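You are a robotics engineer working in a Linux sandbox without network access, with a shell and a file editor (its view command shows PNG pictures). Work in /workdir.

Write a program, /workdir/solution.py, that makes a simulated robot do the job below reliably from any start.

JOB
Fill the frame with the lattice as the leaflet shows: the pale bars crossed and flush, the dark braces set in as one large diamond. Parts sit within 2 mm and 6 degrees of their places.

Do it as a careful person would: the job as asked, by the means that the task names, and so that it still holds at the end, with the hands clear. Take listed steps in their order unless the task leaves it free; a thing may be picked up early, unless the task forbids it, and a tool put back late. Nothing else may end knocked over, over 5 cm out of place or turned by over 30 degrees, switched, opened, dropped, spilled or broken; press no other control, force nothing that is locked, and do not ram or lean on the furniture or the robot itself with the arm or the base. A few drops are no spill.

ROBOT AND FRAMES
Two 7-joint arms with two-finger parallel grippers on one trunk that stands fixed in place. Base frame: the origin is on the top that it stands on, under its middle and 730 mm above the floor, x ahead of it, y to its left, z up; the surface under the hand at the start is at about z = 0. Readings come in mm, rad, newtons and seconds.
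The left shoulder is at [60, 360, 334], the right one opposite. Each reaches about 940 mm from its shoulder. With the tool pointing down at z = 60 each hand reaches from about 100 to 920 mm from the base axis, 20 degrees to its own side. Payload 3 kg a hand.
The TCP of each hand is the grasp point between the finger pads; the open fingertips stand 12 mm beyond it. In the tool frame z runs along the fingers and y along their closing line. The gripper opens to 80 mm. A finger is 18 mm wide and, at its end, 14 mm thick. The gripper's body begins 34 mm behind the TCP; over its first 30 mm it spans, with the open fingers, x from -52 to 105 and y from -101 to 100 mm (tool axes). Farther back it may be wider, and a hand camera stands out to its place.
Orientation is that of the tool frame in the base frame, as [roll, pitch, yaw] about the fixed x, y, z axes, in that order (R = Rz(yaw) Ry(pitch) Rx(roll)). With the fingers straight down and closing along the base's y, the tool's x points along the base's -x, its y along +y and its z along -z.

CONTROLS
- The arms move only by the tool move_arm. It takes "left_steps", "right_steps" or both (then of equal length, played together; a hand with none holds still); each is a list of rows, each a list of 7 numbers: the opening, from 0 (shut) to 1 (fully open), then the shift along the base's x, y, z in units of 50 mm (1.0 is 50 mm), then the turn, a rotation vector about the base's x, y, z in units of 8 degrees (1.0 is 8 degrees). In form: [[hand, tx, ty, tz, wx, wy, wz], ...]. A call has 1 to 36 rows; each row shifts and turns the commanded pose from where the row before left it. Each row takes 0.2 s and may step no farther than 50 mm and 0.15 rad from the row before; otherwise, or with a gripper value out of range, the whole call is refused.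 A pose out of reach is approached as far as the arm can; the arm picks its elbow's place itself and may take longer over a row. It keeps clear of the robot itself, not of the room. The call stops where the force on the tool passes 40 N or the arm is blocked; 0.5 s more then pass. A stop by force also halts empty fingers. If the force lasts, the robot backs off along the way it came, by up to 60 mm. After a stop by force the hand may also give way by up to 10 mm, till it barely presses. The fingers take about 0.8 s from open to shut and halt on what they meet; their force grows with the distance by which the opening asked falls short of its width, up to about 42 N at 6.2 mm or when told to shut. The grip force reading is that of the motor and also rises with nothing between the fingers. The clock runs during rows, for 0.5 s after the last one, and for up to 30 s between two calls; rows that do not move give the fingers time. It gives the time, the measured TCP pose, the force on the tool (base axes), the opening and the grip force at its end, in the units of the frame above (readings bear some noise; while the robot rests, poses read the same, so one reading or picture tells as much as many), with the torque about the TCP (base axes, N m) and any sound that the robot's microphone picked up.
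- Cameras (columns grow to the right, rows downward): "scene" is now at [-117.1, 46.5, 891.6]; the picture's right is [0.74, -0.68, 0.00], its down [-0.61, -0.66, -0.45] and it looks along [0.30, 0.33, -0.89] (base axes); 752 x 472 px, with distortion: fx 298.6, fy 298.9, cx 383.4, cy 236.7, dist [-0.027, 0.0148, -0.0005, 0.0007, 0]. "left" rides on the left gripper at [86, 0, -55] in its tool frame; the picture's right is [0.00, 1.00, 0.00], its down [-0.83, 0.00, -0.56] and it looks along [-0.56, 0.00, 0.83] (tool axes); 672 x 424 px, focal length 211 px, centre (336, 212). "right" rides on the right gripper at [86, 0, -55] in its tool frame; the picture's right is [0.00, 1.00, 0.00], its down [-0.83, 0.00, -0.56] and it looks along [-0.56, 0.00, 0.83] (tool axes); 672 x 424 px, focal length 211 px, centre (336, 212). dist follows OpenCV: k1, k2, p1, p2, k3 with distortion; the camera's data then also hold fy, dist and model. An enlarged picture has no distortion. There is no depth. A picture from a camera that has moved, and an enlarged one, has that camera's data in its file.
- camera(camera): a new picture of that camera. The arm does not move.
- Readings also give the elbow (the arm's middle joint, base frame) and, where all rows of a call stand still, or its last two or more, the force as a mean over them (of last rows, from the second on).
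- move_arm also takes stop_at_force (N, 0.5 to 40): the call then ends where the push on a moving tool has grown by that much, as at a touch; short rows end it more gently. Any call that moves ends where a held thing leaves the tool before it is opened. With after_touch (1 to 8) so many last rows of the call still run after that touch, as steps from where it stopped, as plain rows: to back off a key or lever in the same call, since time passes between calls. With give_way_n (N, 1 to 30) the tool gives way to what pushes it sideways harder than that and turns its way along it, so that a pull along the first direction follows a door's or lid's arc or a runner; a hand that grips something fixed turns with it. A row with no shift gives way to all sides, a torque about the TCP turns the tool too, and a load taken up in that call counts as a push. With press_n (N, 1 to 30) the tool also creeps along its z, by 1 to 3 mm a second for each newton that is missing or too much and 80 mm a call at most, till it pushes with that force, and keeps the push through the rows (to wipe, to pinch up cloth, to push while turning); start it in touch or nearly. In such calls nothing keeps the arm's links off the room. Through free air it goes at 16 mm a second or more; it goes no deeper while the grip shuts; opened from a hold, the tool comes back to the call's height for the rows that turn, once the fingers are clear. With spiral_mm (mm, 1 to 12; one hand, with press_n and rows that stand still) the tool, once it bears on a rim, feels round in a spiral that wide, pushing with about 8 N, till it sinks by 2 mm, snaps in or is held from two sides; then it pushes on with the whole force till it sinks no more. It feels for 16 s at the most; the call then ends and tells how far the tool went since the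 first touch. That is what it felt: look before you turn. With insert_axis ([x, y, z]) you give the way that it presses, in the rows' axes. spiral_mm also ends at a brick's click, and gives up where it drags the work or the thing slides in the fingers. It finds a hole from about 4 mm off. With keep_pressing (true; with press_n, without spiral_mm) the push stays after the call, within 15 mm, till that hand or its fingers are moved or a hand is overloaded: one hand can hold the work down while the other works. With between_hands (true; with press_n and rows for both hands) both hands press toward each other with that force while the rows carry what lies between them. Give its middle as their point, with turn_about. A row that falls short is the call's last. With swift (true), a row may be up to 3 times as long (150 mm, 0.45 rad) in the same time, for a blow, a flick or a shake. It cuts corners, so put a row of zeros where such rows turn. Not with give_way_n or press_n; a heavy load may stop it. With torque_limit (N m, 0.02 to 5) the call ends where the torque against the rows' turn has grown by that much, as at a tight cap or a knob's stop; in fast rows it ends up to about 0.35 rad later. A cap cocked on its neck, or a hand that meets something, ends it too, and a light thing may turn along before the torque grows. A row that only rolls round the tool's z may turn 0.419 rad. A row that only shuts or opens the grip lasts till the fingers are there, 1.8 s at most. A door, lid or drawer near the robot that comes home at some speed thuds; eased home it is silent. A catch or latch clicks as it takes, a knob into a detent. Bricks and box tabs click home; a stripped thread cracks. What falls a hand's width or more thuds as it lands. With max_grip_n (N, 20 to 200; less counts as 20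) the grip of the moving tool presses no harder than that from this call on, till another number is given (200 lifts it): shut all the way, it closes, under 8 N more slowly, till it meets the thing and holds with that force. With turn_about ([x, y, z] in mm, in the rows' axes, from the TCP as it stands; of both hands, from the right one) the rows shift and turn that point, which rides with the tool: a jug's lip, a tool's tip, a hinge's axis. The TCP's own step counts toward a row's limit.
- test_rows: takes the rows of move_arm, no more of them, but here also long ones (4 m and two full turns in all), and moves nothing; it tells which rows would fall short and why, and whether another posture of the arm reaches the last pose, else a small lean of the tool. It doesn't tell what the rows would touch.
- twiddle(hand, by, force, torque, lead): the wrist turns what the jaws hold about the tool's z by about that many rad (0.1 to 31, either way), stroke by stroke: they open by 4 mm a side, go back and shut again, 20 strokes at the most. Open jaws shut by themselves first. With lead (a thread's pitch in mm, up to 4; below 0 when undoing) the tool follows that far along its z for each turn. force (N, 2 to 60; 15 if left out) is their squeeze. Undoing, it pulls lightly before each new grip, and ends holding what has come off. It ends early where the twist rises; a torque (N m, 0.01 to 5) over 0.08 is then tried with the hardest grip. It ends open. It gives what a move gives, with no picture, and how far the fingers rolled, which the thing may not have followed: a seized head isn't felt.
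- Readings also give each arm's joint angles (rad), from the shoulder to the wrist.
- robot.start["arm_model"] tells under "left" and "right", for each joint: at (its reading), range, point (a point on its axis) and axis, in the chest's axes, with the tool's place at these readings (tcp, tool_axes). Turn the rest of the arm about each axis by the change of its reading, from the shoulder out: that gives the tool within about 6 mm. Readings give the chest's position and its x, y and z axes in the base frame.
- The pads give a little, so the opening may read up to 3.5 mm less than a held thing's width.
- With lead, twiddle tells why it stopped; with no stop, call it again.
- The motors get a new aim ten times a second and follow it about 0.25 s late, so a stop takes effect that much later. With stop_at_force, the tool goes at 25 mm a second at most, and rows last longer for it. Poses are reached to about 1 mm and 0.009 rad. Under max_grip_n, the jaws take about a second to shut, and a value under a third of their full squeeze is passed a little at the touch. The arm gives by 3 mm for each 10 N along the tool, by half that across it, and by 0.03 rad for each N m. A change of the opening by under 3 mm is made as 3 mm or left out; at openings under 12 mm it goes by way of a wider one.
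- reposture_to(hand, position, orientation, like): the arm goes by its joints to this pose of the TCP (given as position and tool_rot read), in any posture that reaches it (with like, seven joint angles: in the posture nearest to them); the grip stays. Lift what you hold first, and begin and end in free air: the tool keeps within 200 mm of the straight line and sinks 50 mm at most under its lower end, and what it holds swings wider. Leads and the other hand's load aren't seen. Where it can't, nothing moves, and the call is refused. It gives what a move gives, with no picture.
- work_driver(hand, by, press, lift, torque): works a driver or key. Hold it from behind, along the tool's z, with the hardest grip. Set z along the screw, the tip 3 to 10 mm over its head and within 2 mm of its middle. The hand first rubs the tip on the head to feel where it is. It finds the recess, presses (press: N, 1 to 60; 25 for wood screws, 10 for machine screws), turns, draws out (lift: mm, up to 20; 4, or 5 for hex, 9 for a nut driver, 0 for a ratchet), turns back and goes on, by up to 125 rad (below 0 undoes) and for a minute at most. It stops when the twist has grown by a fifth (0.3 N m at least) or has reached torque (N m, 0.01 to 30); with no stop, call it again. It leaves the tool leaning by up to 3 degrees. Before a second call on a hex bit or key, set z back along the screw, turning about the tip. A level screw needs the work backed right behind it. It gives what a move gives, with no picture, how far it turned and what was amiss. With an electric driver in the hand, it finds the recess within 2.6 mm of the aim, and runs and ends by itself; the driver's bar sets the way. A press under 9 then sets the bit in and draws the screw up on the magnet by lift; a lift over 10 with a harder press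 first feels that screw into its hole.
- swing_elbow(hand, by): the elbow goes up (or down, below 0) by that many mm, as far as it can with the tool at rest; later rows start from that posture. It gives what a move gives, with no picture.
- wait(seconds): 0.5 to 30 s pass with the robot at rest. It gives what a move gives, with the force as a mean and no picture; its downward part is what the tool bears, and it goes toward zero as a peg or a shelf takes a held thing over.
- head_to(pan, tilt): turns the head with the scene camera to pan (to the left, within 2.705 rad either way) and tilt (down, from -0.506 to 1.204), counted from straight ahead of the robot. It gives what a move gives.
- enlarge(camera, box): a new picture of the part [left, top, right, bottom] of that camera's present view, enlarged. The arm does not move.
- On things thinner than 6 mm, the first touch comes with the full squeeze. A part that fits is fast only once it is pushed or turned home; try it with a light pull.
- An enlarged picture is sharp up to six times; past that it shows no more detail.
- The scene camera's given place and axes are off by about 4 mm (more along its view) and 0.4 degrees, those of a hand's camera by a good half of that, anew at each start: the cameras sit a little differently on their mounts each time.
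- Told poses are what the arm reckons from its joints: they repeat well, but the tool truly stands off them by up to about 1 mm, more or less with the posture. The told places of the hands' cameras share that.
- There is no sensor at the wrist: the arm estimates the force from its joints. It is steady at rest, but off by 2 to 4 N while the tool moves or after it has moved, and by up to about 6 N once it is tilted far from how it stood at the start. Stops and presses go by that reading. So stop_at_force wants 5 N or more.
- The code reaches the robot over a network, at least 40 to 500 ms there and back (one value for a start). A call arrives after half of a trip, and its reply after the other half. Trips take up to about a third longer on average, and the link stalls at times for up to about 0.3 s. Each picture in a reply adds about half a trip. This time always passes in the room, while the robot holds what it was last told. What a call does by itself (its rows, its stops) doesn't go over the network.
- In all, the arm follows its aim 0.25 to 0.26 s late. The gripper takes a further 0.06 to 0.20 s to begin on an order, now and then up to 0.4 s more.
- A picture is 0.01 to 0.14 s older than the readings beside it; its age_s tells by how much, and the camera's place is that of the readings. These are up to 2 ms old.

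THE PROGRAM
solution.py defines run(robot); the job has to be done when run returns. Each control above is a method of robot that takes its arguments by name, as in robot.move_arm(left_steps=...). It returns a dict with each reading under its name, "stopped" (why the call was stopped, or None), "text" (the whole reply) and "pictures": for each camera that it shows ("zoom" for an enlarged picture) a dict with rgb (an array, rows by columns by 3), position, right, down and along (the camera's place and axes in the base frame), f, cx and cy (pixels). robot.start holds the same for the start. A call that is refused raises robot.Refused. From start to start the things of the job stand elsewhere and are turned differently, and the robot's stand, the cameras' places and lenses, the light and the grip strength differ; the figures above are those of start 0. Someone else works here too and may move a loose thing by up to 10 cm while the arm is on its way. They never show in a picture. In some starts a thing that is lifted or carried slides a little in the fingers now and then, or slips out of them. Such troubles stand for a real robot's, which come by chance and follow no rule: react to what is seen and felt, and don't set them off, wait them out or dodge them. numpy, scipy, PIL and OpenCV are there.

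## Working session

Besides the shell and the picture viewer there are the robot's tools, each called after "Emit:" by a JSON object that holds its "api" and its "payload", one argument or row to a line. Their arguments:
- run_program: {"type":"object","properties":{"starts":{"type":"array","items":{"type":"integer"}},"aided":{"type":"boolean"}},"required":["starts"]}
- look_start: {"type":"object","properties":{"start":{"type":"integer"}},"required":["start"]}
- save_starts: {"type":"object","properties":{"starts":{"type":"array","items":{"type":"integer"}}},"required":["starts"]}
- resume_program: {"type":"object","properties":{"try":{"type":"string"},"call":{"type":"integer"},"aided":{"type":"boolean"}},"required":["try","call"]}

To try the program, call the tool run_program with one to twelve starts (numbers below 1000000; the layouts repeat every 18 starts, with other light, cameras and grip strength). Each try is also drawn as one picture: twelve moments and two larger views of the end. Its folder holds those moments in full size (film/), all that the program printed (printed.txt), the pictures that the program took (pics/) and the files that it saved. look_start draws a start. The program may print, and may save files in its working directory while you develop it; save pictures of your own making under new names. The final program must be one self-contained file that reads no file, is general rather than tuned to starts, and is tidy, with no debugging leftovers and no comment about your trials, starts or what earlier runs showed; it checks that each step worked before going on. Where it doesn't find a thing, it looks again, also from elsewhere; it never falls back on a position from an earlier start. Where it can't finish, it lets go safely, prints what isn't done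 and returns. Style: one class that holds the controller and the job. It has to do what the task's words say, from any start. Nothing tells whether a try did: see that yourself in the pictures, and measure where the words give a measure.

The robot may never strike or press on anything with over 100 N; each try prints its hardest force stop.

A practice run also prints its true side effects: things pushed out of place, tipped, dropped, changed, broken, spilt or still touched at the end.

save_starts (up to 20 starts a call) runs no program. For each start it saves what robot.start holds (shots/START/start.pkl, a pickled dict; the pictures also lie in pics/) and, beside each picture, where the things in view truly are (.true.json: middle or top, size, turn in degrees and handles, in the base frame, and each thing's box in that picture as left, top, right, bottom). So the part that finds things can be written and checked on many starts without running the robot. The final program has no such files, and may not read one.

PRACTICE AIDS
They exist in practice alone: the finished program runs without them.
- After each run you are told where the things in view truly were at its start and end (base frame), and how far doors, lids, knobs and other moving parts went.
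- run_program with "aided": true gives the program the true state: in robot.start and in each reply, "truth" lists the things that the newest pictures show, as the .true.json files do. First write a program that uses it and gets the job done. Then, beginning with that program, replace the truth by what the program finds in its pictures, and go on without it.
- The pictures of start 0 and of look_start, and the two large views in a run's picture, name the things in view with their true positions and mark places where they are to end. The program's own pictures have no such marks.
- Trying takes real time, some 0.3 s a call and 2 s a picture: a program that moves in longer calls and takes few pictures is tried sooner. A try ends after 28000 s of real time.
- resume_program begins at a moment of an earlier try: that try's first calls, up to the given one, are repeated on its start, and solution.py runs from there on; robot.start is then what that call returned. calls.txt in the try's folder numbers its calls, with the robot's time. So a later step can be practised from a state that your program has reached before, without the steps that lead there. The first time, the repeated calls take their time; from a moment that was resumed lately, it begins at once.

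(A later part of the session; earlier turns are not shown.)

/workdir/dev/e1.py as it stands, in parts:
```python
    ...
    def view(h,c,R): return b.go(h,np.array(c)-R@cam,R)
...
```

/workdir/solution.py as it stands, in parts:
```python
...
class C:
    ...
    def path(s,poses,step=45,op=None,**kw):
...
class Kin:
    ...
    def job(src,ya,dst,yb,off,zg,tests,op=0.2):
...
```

View /tmp/a.png

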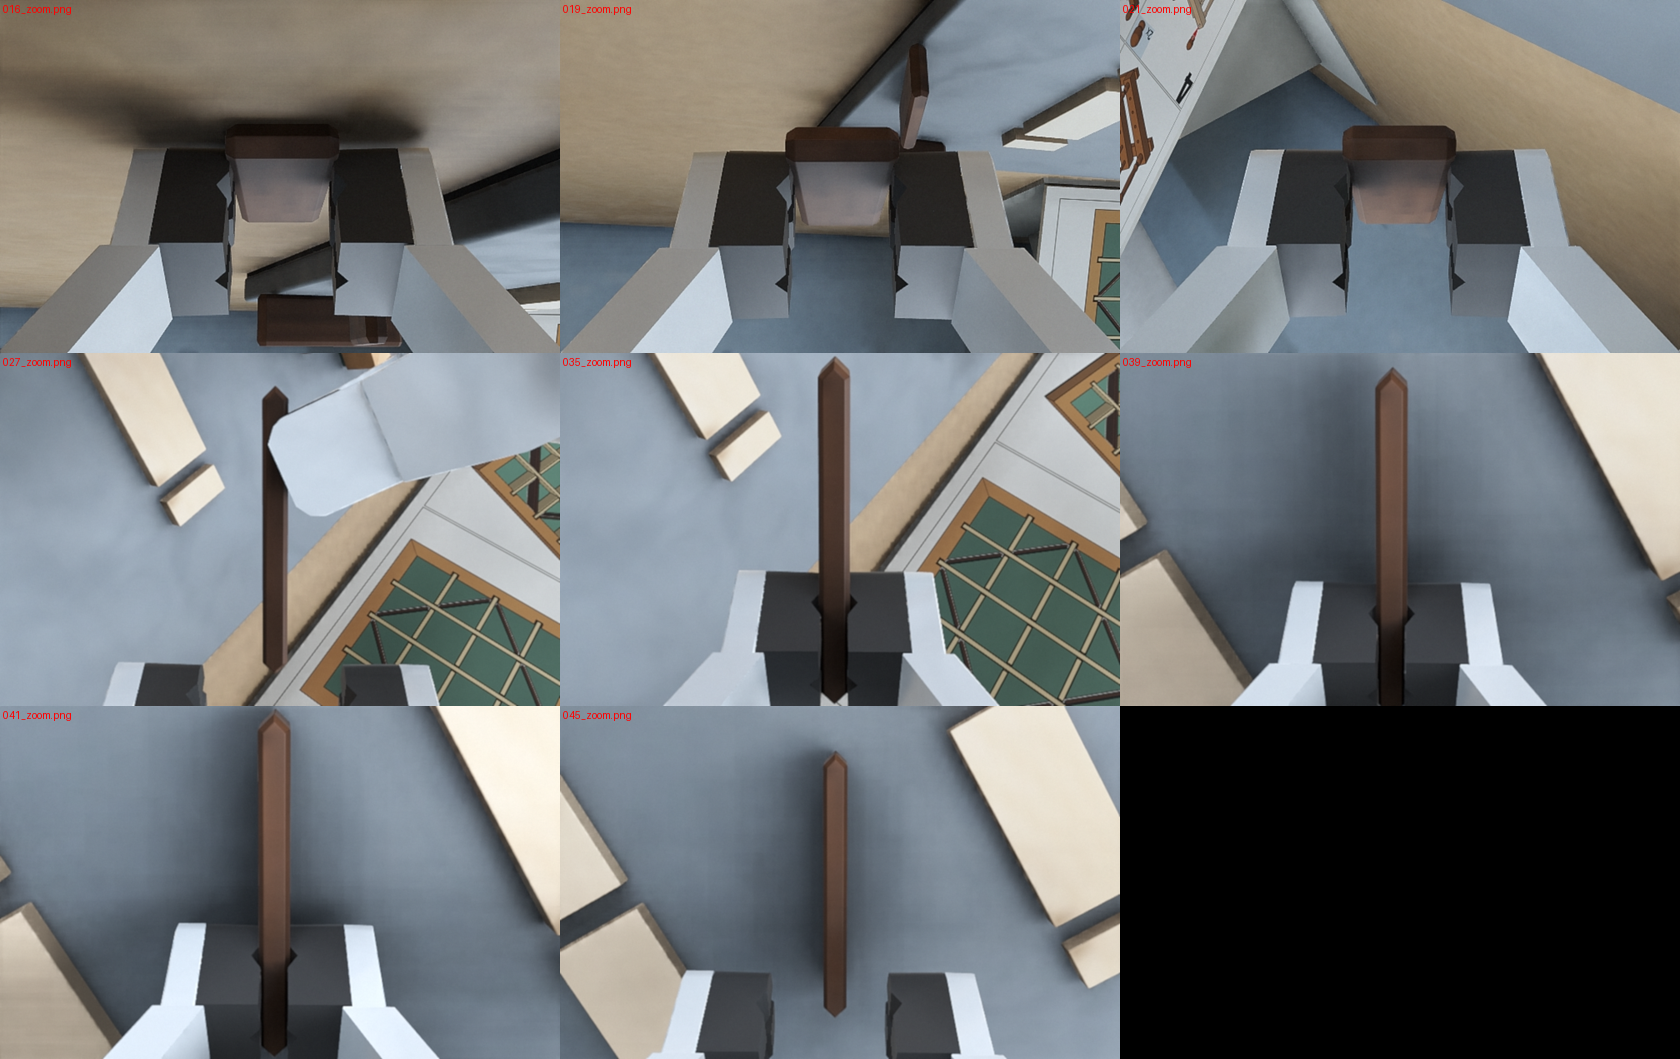

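```bash
mkdir -p /workdir/src && cd /workdir
cat > dev/build.sh <<'E'
#!/bin/bash
cd /workdir; cat src/[0-9]*.py > main.py
if [ -n "$1" ]; then cat main.py dev/$1.py > solution.py; else cp main.py solution.py; fi
python3 -m py_compile solution.py && wc -l solution.py
E
chmod +x dev/build.sh
cat > src/00_head.py <<'E'
"""Fill the lattice frame: three bars, three bars across them, then the diamond of eight braces.

Lengths are in mm and angles in degrees; a pose is a 4 x 4 matrix in the base frame.
A part's own axes are x along it, y through its thickness and z up when it stands on its edge.
"""
import itertools
import math
from types import SimpleNamespace

import cv2
import numpy as np
from scipy import ndimage
from scipy.spatial.transform import Rotation

HANDS = ("left", "right")

# The kit.
LENGTH = {"bar": 191.0, "brace": 57.0}
THICK, TALL, CHAMFER = 5.0, 16.0, 0.8
PITCH = 46.25
INNER, OUTER = 90.0, 106.0
BOARD_Z, RAIL_Z, FLOOR_Z, TOP_Z = 11.0, 16.0, 14.0, 30.0

# The hand.
FULL_GAP, TIP, PAD_HALF = 80.0, 12.0, 9.0
DOWN = np.diag([-1.0, 1.0, -1.0, 1.0])
CAMERA = np.array([[0.0, -0.8275, -0.5616, 86.0], [1.0, 0.0, 0.0, 0.0],
                   [0.0, -0.5616, 0.8275, -55.0], [0.0, 0.0, 0.0, 1.0]])
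SAFE_Z = 380.0


def shift(x=0.0, y=0.0, z=0.0):
    pose = np.eye(4)
    pose[:3, 3] = x, y, z
    return pose


def screw(six):
    """The pose with this shift and rotation vector."""
    pose = shift(*six[:3])
    pose[:3, :3] = cv2.Rodrigues(np.radians(np.array(six[3:], float)))[0]
    return pose


def unscrew(pose):
    return np.r_[pose[:3, 3], Rotation.from_matrix(pose[:3, :3]).as_rotvec(degrees=True)]


def turn(x=0.0, y=0.0, z=0.0):
    return screw((0, 0, 0, x, y, z))


def carry(pose, points):
    """Points taken along by one pose or by each of several."""
    return points @ np.swapaxes(pose[..., :3, :3], -1, -2) + pose[..., None, :3, 3]


def grid(*axes):
    return np.array(list(itertools.product(*axes)), float)


def wrap(angle, period=360.0):
    return (angle + period / 2) % period - period / 2


def heading(vector):
    return math.degrees(math.atan2(vector[1], vector[0]))


inverse = np.linalg.inv
length = np.linalg.norm


class LatticeJob:
    """The controller of both arms, and the job."""

    def __init__(self, robot):
        self.robot = robot
        self.state = dict(robot.start)
        self.arms = {hand: self.arm_model(hand) for hand in HANDS}
        self.aim = {hand: self.tool(hand) for hand in HANDS}
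        self.gap = {hand: FULL_GAP for hand in HANDS}
        self.mount = {hand: np.eye(4) for hand in HANDS}
        self.held = {hand: None for hand in HANDS}
        self.parked = {hand: False for hand in HANDS}
        self.frame = None

E
cat > src/10_kin.py <<'E'
    # ---------------------------------------------------------------- kinematics

    def arm_model(self, hand):
        model = self.robot.start["arm_model"][hand]
        chest = np.array(self.state["chest position"], float)
        axes = np.array(model["axis"], float)
        axes /= length(axes, axis=1, keepdims=True)
        tool = shift(*(chest + model["tcp"]))
        tool[:3, :3] = Rotation.from_matrix(np.array(model["tool_axes"]).T).as_matrix()
        low, high = np.array(model["range"], float).T
        low[3] = max(low[3], 0.62)  # the elbow stays bent
        arm = SimpleNamespace(at=np.array(model["at"], float), low=low, high=high, axes=axes, tool=tool,
                              points=chest + np.array(model["point"], float),
                              cross=np.array([np.cross(np.eye(3), axis) for axis in axes]))
        arm.base = arm.points[0, :2]
        arm.ready = np.array([0.0, 0.3, 0.0, 2.1, 0.0, 0.74, (low[6] + high[6]) / 2])
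        arm.mid_twist = heading(-self.forward(arm, arm.ready[None])[0][0, :3, 0])
        return arm

    @staticmethod
    def forward(arm, joints):
        """Tool poses, with the joints' points and axes, for rows of joint angles."""
        chain = np.tile(np.eye(4), (len(joints), 1, 1))
        points, axes = np.empty((2, len(joints), 7, 3))
        for i, cross in enumerate(arm.cross):
            points[:, i] = chain[:, :3, :3] @ arm.points[i] + chain[:, :3, 3]
            axes[:, i] = chain[:, :3, :3] @ arm.axes[i]
            angle = (joints[:, i] - arm.at[i])[:, None, None]
            chain[:, :3, :3] = chain[:, :3, :3] @ (np.eye(3) + np.sin(angle) * cross + (1 - np.cos(angle)) * (cross @ cross))
            chain[:, :3, 3] = points[:, i] - chain[:, :3, :3] @ arm.points[i]
        return chain @ arm.tool, points, axes

    def posture(self, hand, poses):
        """Elbow-up joint angles for tool poses, and their strain: infinite where a pose is out of reach."""
        arm, poses = self.arms[hand], np.reshape(poses, (-1, 4, 4))
        polar = self.to_polar(hand, poses)
        joints = np.tile(arm.ready, (len(poses), 1))
        joints[:, 0] = np.radians(polar[:, 0]) * np.sign(arm.axes[0, 2])
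        joints[:, 6] -= np.radians(polar[:, 3]) * np.sign(arm.axes[6] @ arm.tool[:3, 2])
        ease = np.array([1.0, 1.0, 0.05, 1.0, 1.0, 1.0, 1.0])
        for _ in range(16):
            joints = np.clip(joints, arm.low + 0.06, arm.high - 0.06)
            tool, points, axes = self.forward(arm, joints)
            spin = Rotation.from_matrix(poses[:, :3, :3] @ tool[:, :3, :3].transpose(0, 2, 1)).as_rotvec()
            error = np.c_[(poses[:, :3, 3] - tool[:, :3, 3]) / 300, spin]
            slope = np.concatenate([np.cross(axes, tool[:, None, :3, 3] - points) / 300, axes], axis=2)
            eased = slope * ease[:, None]
            step = (eased @ np.linalg.solve(slope.transpose(0, 2, 1) @ eased + 2e-3 * np.eye(6), error[..., None]))[..., 0]
            joints = joints + step * np.minimum(1.0, 0.5 / (np.abs(step).max(axis=1, keepdims=True) + 1e-9))
        margin = np.minimum(joints - arm.low, arm.high - joints)
        strain = np.exp(-margin / 0.15).sum(axis=1) + 0.2 * joints[:, 2] ** 2 + 0.1 * joints[:, 4] ** 2
        return joints, np.where((length(error, axis=1) < 1e-3) & (np.abs(joints[:, 2]) < 0.7), strain, np.inf)

    def to_polar(self, hand, poses):
        """Poses as bearing, radius and height about the arm's base, twist from the wrist's middle, and lean."""
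        arm = self.arms[hand]
        x, y = (poses[:, :2, 3] - arm.base).T
        bearing = np.degrees(np.arctan2(y, x))
        qx, qy, qz, qw = Rotation.from_matrix((poses @ DOWN)[:, :3, :3]).as_quat().T
        yaw = 2 * np.arctan2(qz, qw)
        lean = Rotation.from_rotvec(np.outer(-yaw, [0, 0, 1])) * Rotation.from_quat(np.c_[qx, qy, qz, qw])
        twist = wrap(np.degrees(yaw) - bearing - arm.mid_twist)
        return np.c_[bearing, np.hypot(x, y), poses[:, 2, 3], twist, lean.as_rotvec(degrees=True)[:, :2]]

    def from_polar(self, hand, bearing, radius, height, twist, lean_x=0.0, lean_y=0.0):
        arm = self.arms[hand]
        return (shift(*arm.base, height) @ turn(z=bearing) @ shift(radius) @ turn(z=twist + arm.mid_twist)
                @ turn(lean_x, lean_y) @ DOWN)

E
cat > src/20_motion.py <<'E'
    # -------------------------------------------------------------------- motion

    def tool(self, hand):
        pose = shift(*self.state[hand + "_position"])
        pose[:3, :3] = Rotation.from_euler("xyz", self.state[hand + "_tool_rot"]).as_matrix()
        return pose

    def rows(self, hand, poses, step=math.inf, swing=math.inf):
        """Rows that lead from the commanded pose through these poses, none longer than step and swing."""
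        rows, last = [], self.aim[hand]
        for pose in poses:
            way, spin = pose[:3, 3] - last[:3, 3], unscrew(pose @ inverse(last))[3:]
            count = max(1, math.ceil(max(length(way) / step, length(spin) / swing)))
            rows += [[self.gap[hand] / FULL_GAP, *(way / count / 50).tolist(), *(spin / count / 8).tolist()]] * count
            last = pose
        return rows

    def move(self, hand, poses, step=48.0, **options):
        """Go through the poses; False where the arm was stopped or fell short."""
        rows = self.rows(hand, poses, step, 8.4)
        self.parked[hand] = False
        for first in range(0, len(rows), 36):
            self.state.update(self.robot.move_arm(**{hand + "_steps": rows[first:first + 36]}, **options))
            if self.state["stopped"]:
                break
        miss = unscrew(inverse(poses[-1]) @ self.tool(hand))
        arrived = not self.state["stopped"] and length(miss[:3]) < 8 and length(miss[3:]) < 4
        self.aim[hand] = poses[-1] if arrived else self.tool(hand)
        return arrived

    def can_follow(self, hand, poses):
        """Ask the arm whether it gets through these poses from its present posture."""
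        picked = [poses[i] for i in np.unique(np.linspace(0, len(poses) - 1, 30).round().astype(int))]
        try:
            return "fall short" not in self.robot.test_rows(**{hand + "_steps": self.rows(hand, picked)})["text"]
        except self.robot.Refused:
            return False

    def set_gap(self, hand, gap):
        """Open or shut the fingers; returns the gap that they come to."""
        self.gap[hand] = gap
        self.state.update(self.robot.move_arm(**{hand + "_steps": [[gap / FULL_GAP] + [0.0] * 6] * 2}))
        return self.state[hand + "_finger_gap"]

    def reposture(self, hand, pose):
        """Go by the joints, high above the bench, into the plain elbow-up posture."""
        joints = self.posture(hand, pose)[0][0]
        try:
            self.state.update(self.robot.reposture_to(
                hand=hand, position=pose[:3, 3].tolist(), like=joints.tolist(),
                orientation=Rotation.from_matrix(pose[:3, :3]).as_euler("xyz").tolist()))
        except self.robot.Refused:
            return False
        arrived = length(self.tool(hand)[:3, 3] - pose[:3, 3]) < 8
        self.aim[hand] = pose if arrived else self.tool(hand)
        return arrived

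    def rise(self, hand):
        """Bring the hand up to the height where nothing stands, upright and at an easy radius."""
        bearing, radius, height, twist = self.to_polar(hand, self.aim[hand][None])[0, :4]
        high = self.from_polar(hand, bearing, np.clip(radius, 400, 680), SAFE_Z, np.clip(twist, -140, 140))
        return self.move(hand, self.route(hand, self.aim[hand], high))

    def park(self, hand):
        """Swing the arm out to its own side, out of the other one's way."""
        if not self.parked[hand]:
            self.rise(hand)
            rest = self.from_polar(hand, math.copysign(65, self.arms[hand].base[1]), 430, SAFE_Z, 0)
            self.parked[hand] = self.reposture(hand, rest) or self.move(hand, self.route(hand, self.aim[hand], rest))

    def route(self, hand, start, goal):
        """Poses from start to goal round the arm's base, lifted over whatever stands between."""
        first, last = self.to_polar(hand, np.array([start, goal]))
        change = last - first
        way = length([math.radians(change[0]) * max(first[1], last[1]), change[1], change[2]])
        count = max(2, math.ceil(max(way / 44, length([change[0] + change[3], *change[4:]]) / 7.8)))
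        poses = np.array([self.from_polar(hand, *(first + change * k / count)) for k in range(count + 1)])
        poses[:, 2, 3] += ndimage.maximum_filter1d(self.lift_needed(hand, poses), 3, mode="nearest")
        return [*poses, goal]

    def travel(self, hand, goal, alone=True):
        """Take the hand to a pose in free air, with the other arm parked unless both are at work."""
        if alone:
            self.park(HANDS[hand == "left"])
        way = self.route(hand, self.aim[hand], goal)
        if not self.can_follow(hand, way):
            bearing, radius, _, twist = self.to_polar(hand, goal[None])[0, :4]
            self.rise(hand)
            self.reposture(hand, self.from_polar(hand, bearing, np.clip(radius, 400, 600), SAFE_Z, np.clip(twist, -140, 140)))
            way = self.route(hand, self.aim[hand], goal)
            if not self.can_follow(hand, way):
                return False
        return self.move(hand, way)

E
cat > src/99_tail.py <<'E'

def run(robot):
    LatticeJob(robot).run()
E
cat > dev/h_collect.py <<'E'

import pickle
class Dev(LatticeJob):
    def lift_needed(self,hand,poses):
        return np.zeros(len(poses))
    def shot(self,hand,box,tag):
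        r=self.robot.camera(camera=hand) if box is None else self.robot.enlarge(camera=hand,box=box)
        p=list(r['pictures'].values())[0]
        self.data.append(dict(tag=tag,hand=hand,pic=p,truth=r.get('truth'),tool=self.tool(hand),q=self.state[hand+'_joint angles']))
        return r
    def run(self):
        self.data=[]
        for h in HANDS: self.park(h); print(h,self.parked[h],self.state[h+'_position'],self.state['time'])
        cam=shift(300,100,500)@turn(y=15)@DOWN; cam[:3,3]-=cam[:3,:3]@CAMERA[:3,3]
        print('wide',self.travel('left',cam),self.state['time'])
        r=self.shot('left',None,'wide')
        f=[t for t in r['truth'] if t['name']=='lattice frame'][0]['centre']; print(f)
        order=['left','right']
        views=[]
        for k,dy in enumerate((390,260,130,0,-130,-260,-390)):
            c=np.array([f[0]+12+(45 if k%2 else -15),f[1]+dy,260])
            views.append(c)
        todo=list(range(7))
        for h in order:
            b,r_=self.to_polar(h,shift(*f)[None]@DOWN)[0,:2]
            for tw in (-120,-40,40,120):
                ok=self.travel(h,self.from_polar(h,b,np.clip(r_,350,720),200,tw))
                print('cal',h,tw,ok,self.state['time'],self.state[h+'_joint angles'])
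                self.shot(h,[126,0,546,265],'cal')
            for k in (todo[::-1] if h=='left' else todo[:]):
                c=views[k]; opts=[]
                for hh in HANDS:
                    for yaw in (90,-90):
                        T=shift(*c)@turn(z=yaw)@turn(y=19)@DOWN; T[:3,3]-=T[:3,:3]@CAMERA[:3,3]
                        opts.append((self.posture(hh,T)[1][0]+0.1*(yaw>0),hh,yaw,T))
                opts.sort(key=lambda o:o[0])
                if opts[0][1]!=h: continue
                ok=self.travel(h,opts[0][3]); print('sur',k,[(round(o[0],2),o[1],o[2]) for o in opts],ok,self.state['time'],self.state[h+'_joint angles'])
                self.shot(h,[116,0,556,278],'sur')
        pickle.dump(self.data,open('data.pkl','wb'))
def run(robot): Dev(robot).run()
E
dev/build.sh h_collect; python3 - <<'E'
import sys,pickle,time,numpy as np
sys.path.insert(0,'/workdir')
from main import *
st=pickle.load(open('/workdir/shots/0/start.pkl','rb'))
J=LatticeJob(SimpleNamespace(start=st))
for h in HANDS:
    print(J.arms[h].mid_twist, J.posture(h,J.tool(h)), st[h+'_joint angles'])
    P=np.array([J.from_polar(h,10,r,25,tw) for r in (260,270,280,300,400,600,750,780,790,800,810) for tw in (0,)])
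    print(J.posture(h,P)[1].round(2))
    P=np.array([J.from_polar(h,10,500,25,tw,0,20) for tw in range(-180,180,15)])
    print(J.posture(h,P)[1].round(2)); print(J.to_polar(h,P)[3].round(2))
    t=time.time(); J.posture(h,np.tile(P,(20,1,1))); print(time.time()-t)
    T=shift(300,100,500)@turn(y=15)@DOWN; print(T@CAMERA)
E
```

```text
294 solution.py
-45.00191468377117 (array([[-5.79593005e-01, -4.69240920e-01,  3.83523069e-06,
         2.72424685e+00,  5.56834840e-04,  8.86795379e-01,
        -5.81505995e-01]]), array([0.1246977])) [-0.621, -0.469, 0.044, 2.724, 0.026, 0.888, -0.602]
[ inf  inf  inf 0.66 0.1  0.   0.03 0.15 0.34  inf  inf]
[ inf  inf 0.23 0.19 0.15 0.26 0.19 0.14 0.1  0.07 0.04 0.03 0.02 0.01
 0.   0.   0.   0.01 0.02 0.03 0.04 0.07 0.1  0.14]
[  10.  500.   25. -135.    0.   20.]
0.03226184844970703
[[ 0.00000000e+00  9.44656397e-01  3.28291184e-01  2.31165426e+02]
 [ 1.00000000e+00  0.00000000e+00  0.00000000e+00  1.00000000e+02]
 [ 0.00000000e+00  3.28291184e-01 -9.44656397e-01  5.75384358e+02]
 [ 0.00000000e+00  0.00000000e+00  0.00000000e+00  1.00000000e+00]]
44.9929352411844 (array([[ 7.34717543e-01,  1.41137441e-01, -1.60288346e-05,
         2.06596574e+00, -5.82618240e-04,  9.34950912e-01,
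         7.35341254e-01]]), array([0.00174399])) [0.641, 0.141, 0.098, 2.066, -0.017, 0.935, 0.747]
[ inf  inf  inf 0.66 0.1  0.   0.03 0.15 0.35  inf  inf]
[0.19 0.14 0.1  0.07 0.04 0.03 0.02 0.01 0.   0.   0.   0.01 0.02 0.03
 0.04 0.07 0.1  0.14 0.19 0.26 0.15 0.19 0.23  inf]
[  10.  500.   25. -135.   -0.   20.]
0.02951788902282715
[[ 0.00000000e+00  9.44656397e-01  3.28291184e-01  2.31165426e+02]
 [ 1.00000000e+00  0.00000000e+00  0.00000000e+00  1.00000000e+02]
 [ 0.00000000e+00  3.28291184e-01 -9.44656397e-01  5.75384358e+02]
 [ 0.00000000e+00  0.00000000e+00  0.00000000e+00  1.00000000e+00]]
```

Emit:
{"api": "run_program", "payload": {
  "starts": [0,5],
  "aided": true
}}

```text
start 0: the program crashed; ended at 15 s after 7 calls; force stops 0; side effects: none; picture: runs/014_start0/film.png
truly, at the start (base frame, mm): notched bar middle [202.0, 612.0, 19.0], turned 46.0 degrees; notched bar middle [292.0, 670.0, 19.0], turned -90.0 degrees; notched bar middle [334.0, 670.0, 19.0], turned -90.0 degrees; notched bar middle [376.0, 670.0, 19.0], turned -90.0 degrees; notched bar middle [418.0, 670.0, 19.0], turned -90.0 degrees; notched bar middle [460.0, 670.0, 19.0], turned -90.0 degrees; pointed brace middle [224.0, 170.0, 19.0], turned 175.0 degrees; pointed brace middle [402.0, 239.0, 19.0], turned 13.0 degrees; pointed brace middle [501.0, 425.0, 19.0], turned 13.0 degrees; pointed brace middle [492.0, 340.0, 19.0], turned 9.0 degrees; pointed brace middle [219.0, 247.0, 19.0], turned 0.0 degrees; pointed brace middle [527.0, 139.0, 8.0], turned -57.0 degrees; pointed brace middle [336.0, 23.0, 19.0], turned 171.0 degrees; pointed brace middle [482.0, 167.0, 19.0], turned -180.0 degrees; lattice frame middle [343.0, 400.0, 20.0], turned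 -90.0 degrees; lattice panel parts board middle [355.0, 400.0, 8.0], turned -90.0 degrees
truly, at the end (base frame, mm): notched bar middle [202.0, 612.0, 19.0], turned 46.0 degrees; notched bar middle [292.0, 670.0, 19.0], turned -90.0 degrees; notched bar middle [334.0, 670.0, 19.0], turned -90.0 degrees; notched bar middle [376.0, 670.0, 19.0], turned -90.0 degrees; notched bar middle [418.0, 670.0, 19.0], turned -90.0 degrees; notched bar middle [460.0, 670.0, 19.0], turned -90.0 degrees; pointed brace middle [224.0, 170.0, 19.0], turned 175.0 degrees; pointed brace middle [402.0, 239.0, 19.0], turned 13.0 degrees; pointed brace middle [501.0, 425.0, 19.0], turned 13.0 degrees; pointed brace middle [492.0, 340.0, 19.0], turned 9.0 degrees; pointed brace middle [219.0, 247.0, 19.0], turned 0.0 degrees; pointed brace middle [527.0, 139.0, 8.0], turned -57.0 degrees; pointed brace middle [336.0, 23.0, 19.0], turned 171.0 degrees; pointed brace middle [482.0, 167.0, 19.0], turned -180.0 degrees; turned knob middle [275.0, -498.0, 193.0], turned -90.0 degrees; scrap tray middle [310.0, -605.0, 15.0], turned -90.0 degrees
left True [242.9, 749.7, 379.6] 4.1
right True [241.6, -749.9, 379.8] 9.4
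wide True 15.1
Traceback (most recent call last):
  File "solution.py", line 294, in run
    def run(robot): Dev(robot).run()
                    ~~~~~~~~~~~~~~^^
  File "solution.py", line 270, in run
    f=[t for t in r['truth'] if t['name']=='lattice frame'][0]['centre']; print(f)
      ~~~~~~~~~~~~~~~~~~~~~~~~~~~~~~~~~~~~~~~~~~~~~~~~~~~~~^^^
IndexError: list index out of range

start 5: the program crashed; ended at 16 s after 7 calls; force stops 0; side effects: none; picture: runs/014_start5/film.png
truly, at the start (base frame, mm): notched bar middle [228.0, 246.0, 19.0], turned -75.0 degrees; notched bar middle [292.0, 170.0, 19.0], turned -90.0 degrees; notched bar middle [334.0, 170.0, 19.0], turned -90.0 degrees; notched bar middle [376.0, 170.0, 19.0], turned -90.0 degrees; notched bar middle [418.0, 170.0, 19.0], turned -90.0 degrees; notched bar middle [460.0, 170.0, 19.0], turned -90.0 degrees; pointed brace middle [530.0, -476.0, 3.0], turned -111.0 degrees; pointed brace middle [349.0, -246.0, 19.0], turned -23.0 degrees; pointed brace middle [505.0, -30.0, 19.0], turned 82.0 degrees; pointed brace middle [518.0, -193.0, 8.0], turned -83.0 degrees; pointed brace middle [219.0, -327.0, 19.0], turned 127.0 degrees; pointed brace middle [285.0, -472.0, 19.0], turned -104.0 degrees; pointed brace middle [349.0, -368.0, 19.0], turned 144.0 degrees; lattice panel leaflet middle [641.0, -22.0, 133.0], turned -90.0 degrees; lattice panel parts board middle [355.0, -100.0, 8.0], turned -90.0 degrees; lattice frame middle [343.0, -100.0, 20.0], turned -90.0 degrees
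truly, at the end (base frame, mm): notched bar middle [228.0, 246.0, 19.0], turned -75.0 degrees; notched bar middle [292.0, 170.0, 19.0], turned -90.0 degrees; notched bar middle [334.0, 170.0, 19.0], turned -90.0 degrees; notched bar middle [376.0, 170.0, 19.0], turned -90.0 degrees; notched bar middle [418.0, 170.0, 19.0], turned -90.0 degrees; notched bar middle [460.0, 170.0, 19.0], turned -90.0 degrees; pointed brace middle [530.0, -476.0, 3.0], turned -111.0 degrees; pointed brace middle [349.0, -246.0, 19.0], turned -23.0 degrees; pointed brace middle [505.0, -30.0, 19.0], turned 82.0 degrees; pointed brace middle [518.0, -193.0, 8.0], turned -83.0 degrees; pointed brace middle [219.0, -327.0, 19.0], turned 127.0 degrees; pointed brace middle [285.0, -472.0, 19.0], turned -104.0 degrees; pointed brace middle [349.0, -368.0, 19.0], turned 144.0 degrees; pointed brace middle [211.0, -480.0, 19.0], turned 169.0 degrees; turned knob middle [275.0, -762.0, 193.0], turned -90.0 degrees; top rail middle [275.0, -880.0, 166.0], turned -90.0 degrees
left True [241.4, 749.8, 380.0] 5.5
right True [241.4, -749.9, 380.2] 10.1
wide True 15.3
Traceback (most recent call last):
  File "solution.py", line 294, in run
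    def run(robot): Dev(robot).run()
                    ~~~~~~~~~~~~~~^^
  File "solution.py", line 270, in run
    f=[t for t in r['truth'] if t['name']=='lattice frame'][0]['centre']; print(f)
      ~~~~~~~~~~~~~~~~~~~~~~~~~~~~~~~~~~~~~~~~~~~~~~~~~~~~~^^^
IndexError: list index out of range
```

```bash
cd /workdir; ls runs/014_start0 runs/014_start0/pics; python3 - <<'E'
from PIL import Image
import glob
f=[sorted(glob.glob(f'/workdir/runs/014_start{s}/pics/*left.png'))[-1] for s in (0,5)]
im=Image.new('RGB',(1344,424))
for i,x in enumerate(f): im.paste(Image.open(x),(672*i,0))
im.save('/tmp/a.png')
E
```

```text
runs/014_start0:
calls.txt
film
film.png
pics
printed.txt
solution.py

runs/014_start0/pics:
000_left.json
000_left.png
000_right.json
000_right.png
000_scene.json
000_scene.png
009_left.json
009_left.png
```

View /tmp/a.png

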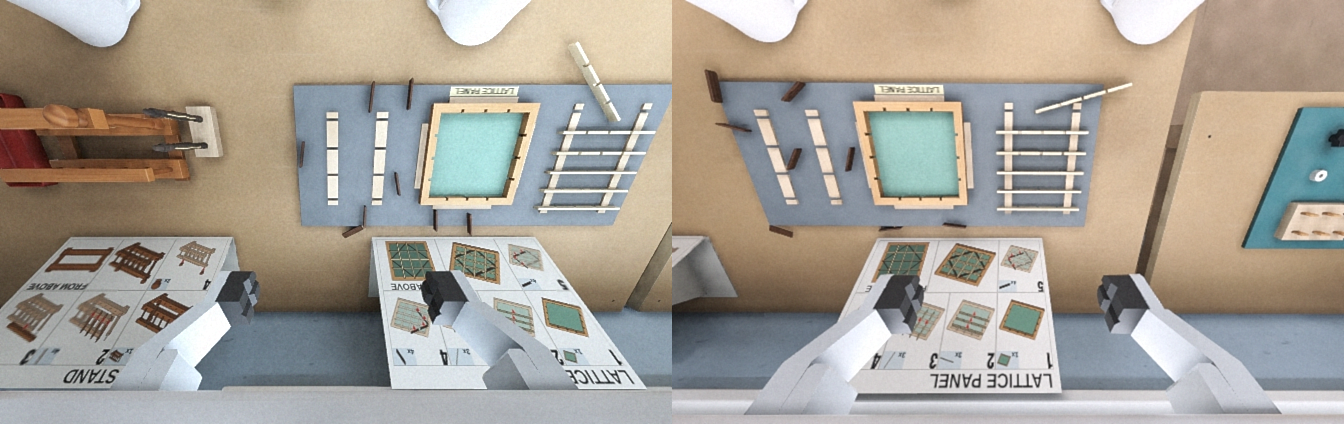

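```bash
cd /workdir; cat > src/30_view.py <<'E'
    # ------------------------------------------------------------------ pictures

    def photo(self, hand, box=None):
        """A picture of the hand's camera, or an enlarged one of this box."""
        reply = self.robot.camera(camera=hand) if box is None else self.robot.enlarge(camera=hand, box=box)
        return self.as_view(hand, reply["pictures"][hand if box is None else "zoom"], self.tool(hand))

    @staticmethod
    def as_view(hand, picture, tool):
        told = shift(*picture["position"])
        told[:3, :3] = Rotation.from_matrix(np.c_[picture["right"], picture["down"], picture["along"]]).as_matrix()
        return SimpleNamespace(hand=hand, told=told, tool=tool, f=picture["f"], rgb=np.float32(picture["rgb"]) + 4,
                               centre=np.array([picture["cx"], picture["cy"]]) - 0.5)

    def eye(self, view):
        return view.told @ self.mount[view.hand]

    def project(self, view, points):
        local = carry(inverse(self.eye(view)), points)
        return view.centre + view.f * local[..., :2] / np.maximum(local[..., 2:], 1.0)

    def plan_view(self, view, image, corner, size, scale=1.0):
        """An image of the view as it would lie on the plane of the pose corner: rows along its y, columns along its x."""
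        lens = np.array([[view.f, 0, view.centre[0]], [0, view.f, view.centre[1]], [0, 0, 1]])
        mapping = lens @ (inverse(self.eye(view)) @ corner)[:3, [0, 1, 3]] @ np.diag([scale, scale, 1])
        return cv2.warpPerspective(image, mapping, size, flags=cv2.INTER_LINEAR | cv2.WARP_INVERSE_MAP)

    @staticmethod
    def greenness(rgb):
        red, green, blue = cv2.split(cv2.GaussianBlur(rgb, (0, 0), 1.0))
        return np.minimum(2 * green - red - blue, 4 * (green - blue) + 0.3 * green) / (red + green + blue)

    def spot_frame(self, view):
        """The frame's rough pose, from its green floor; None where the view shows no such square."""
        corner, scale = shift(0, -900, FLOOR_Z + 4), 2.0
        green = self.plan_view(view, self.greenness(view.rgb), corner, (450, 900), scale) > 0.06
        green = cv2.morphologyEx(np.uint8(green), cv2.MORPH_OPEN, np.ones((3, 3), np.uint8))
        green = cv2.morphologyEx(green, cv2.MORPH_CLOSE, np.ones((15, 15), np.uint8))
        squares = []
        for outline in cv2.findContours(green, cv2.RETR_EXTERNAL, cv2.CHAIN_APPROX_SIMPLE)[0]:
            middle, sides, angle = cv2.minAreaRect(outline)
            misfit = np.abs(np.array(sides) * scale - 2 * INNER + 6).max()
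            if misfit < 22 and cv2.contourArea(outline) > 0.85 * sides[0] * sides[1]:
                squares.append((misfit, shift(middle[0] * scale, middle[1] * scale - 900) @ turn(z=wrap(angle, 90))))
        return min(squares, key=lambda square: square[0])[1] if squares else None

E
python3 - <<'E'
import re
s=open('/workdir/dev/h_collect.py').read()
s=s.replace("""        f=[t for t in r['truth'] if t['name']=='lattice frame'][0]['centre']; print(f)""","""        f=self.spot_frame(self.as_view('left',self.data[-1]['pic'],self.tool('left'))); print(unscrew(f).round(1)); f=f[:3,3]""")
open('/workdir/dev/h_collect.py','w').write(s)
E
dev/build.sh h_collect; cat runs/014_start0/pics/009_left.json; python3 - <<'E'
import sys,pickle,time,numpy as np,json,glob
sys.path.insert(0,'/workdir')
from main import *
from PIL import Image
for s in (0,5):
    st=pickle.load(open(f'/workdir/shots/{s}/start.pkl','rb'))
    J=LatticeJob(SimpleNamespace(start=st))
    x=sorted(glob.glob(f'/workdir/runs/014_start{s}/pics/*left.png'))[-1]
    p=json.load(open(x[:-3]+'json')); p['rgb']=np.array(Image.open(x).convert('RGB'))
    print(unscrew(J.spot_frame(J.as_view('left',p,None))))
E
```

```text
340 solution.py
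{"position": [301.0, 101.4, 499.4], "right": [0.0016, 1.0, -0.0026], "down": [0.9452, -0.0008, 0.3263], "along": [0.3263, -0.0029, -0.9452], "f": 210.7, "cx": 336.0, "cy": 212.0, "age_s": 0.036}[341.         406.99987793   0.           0.           0.
   0.        ]
[ 340. -105.    0.    0.    0.    0.]
```

```bash
cd /workdir; sed -i 's/^import pickle$/import pickle, builtins\n_log=open("log.txt","w")\ndef print(*a,**k): builtins.print(*a,file=_log,flush=True)/' dev/h_collect.py; dev/build.sh h_collect
```

```text
342 solution.py
```

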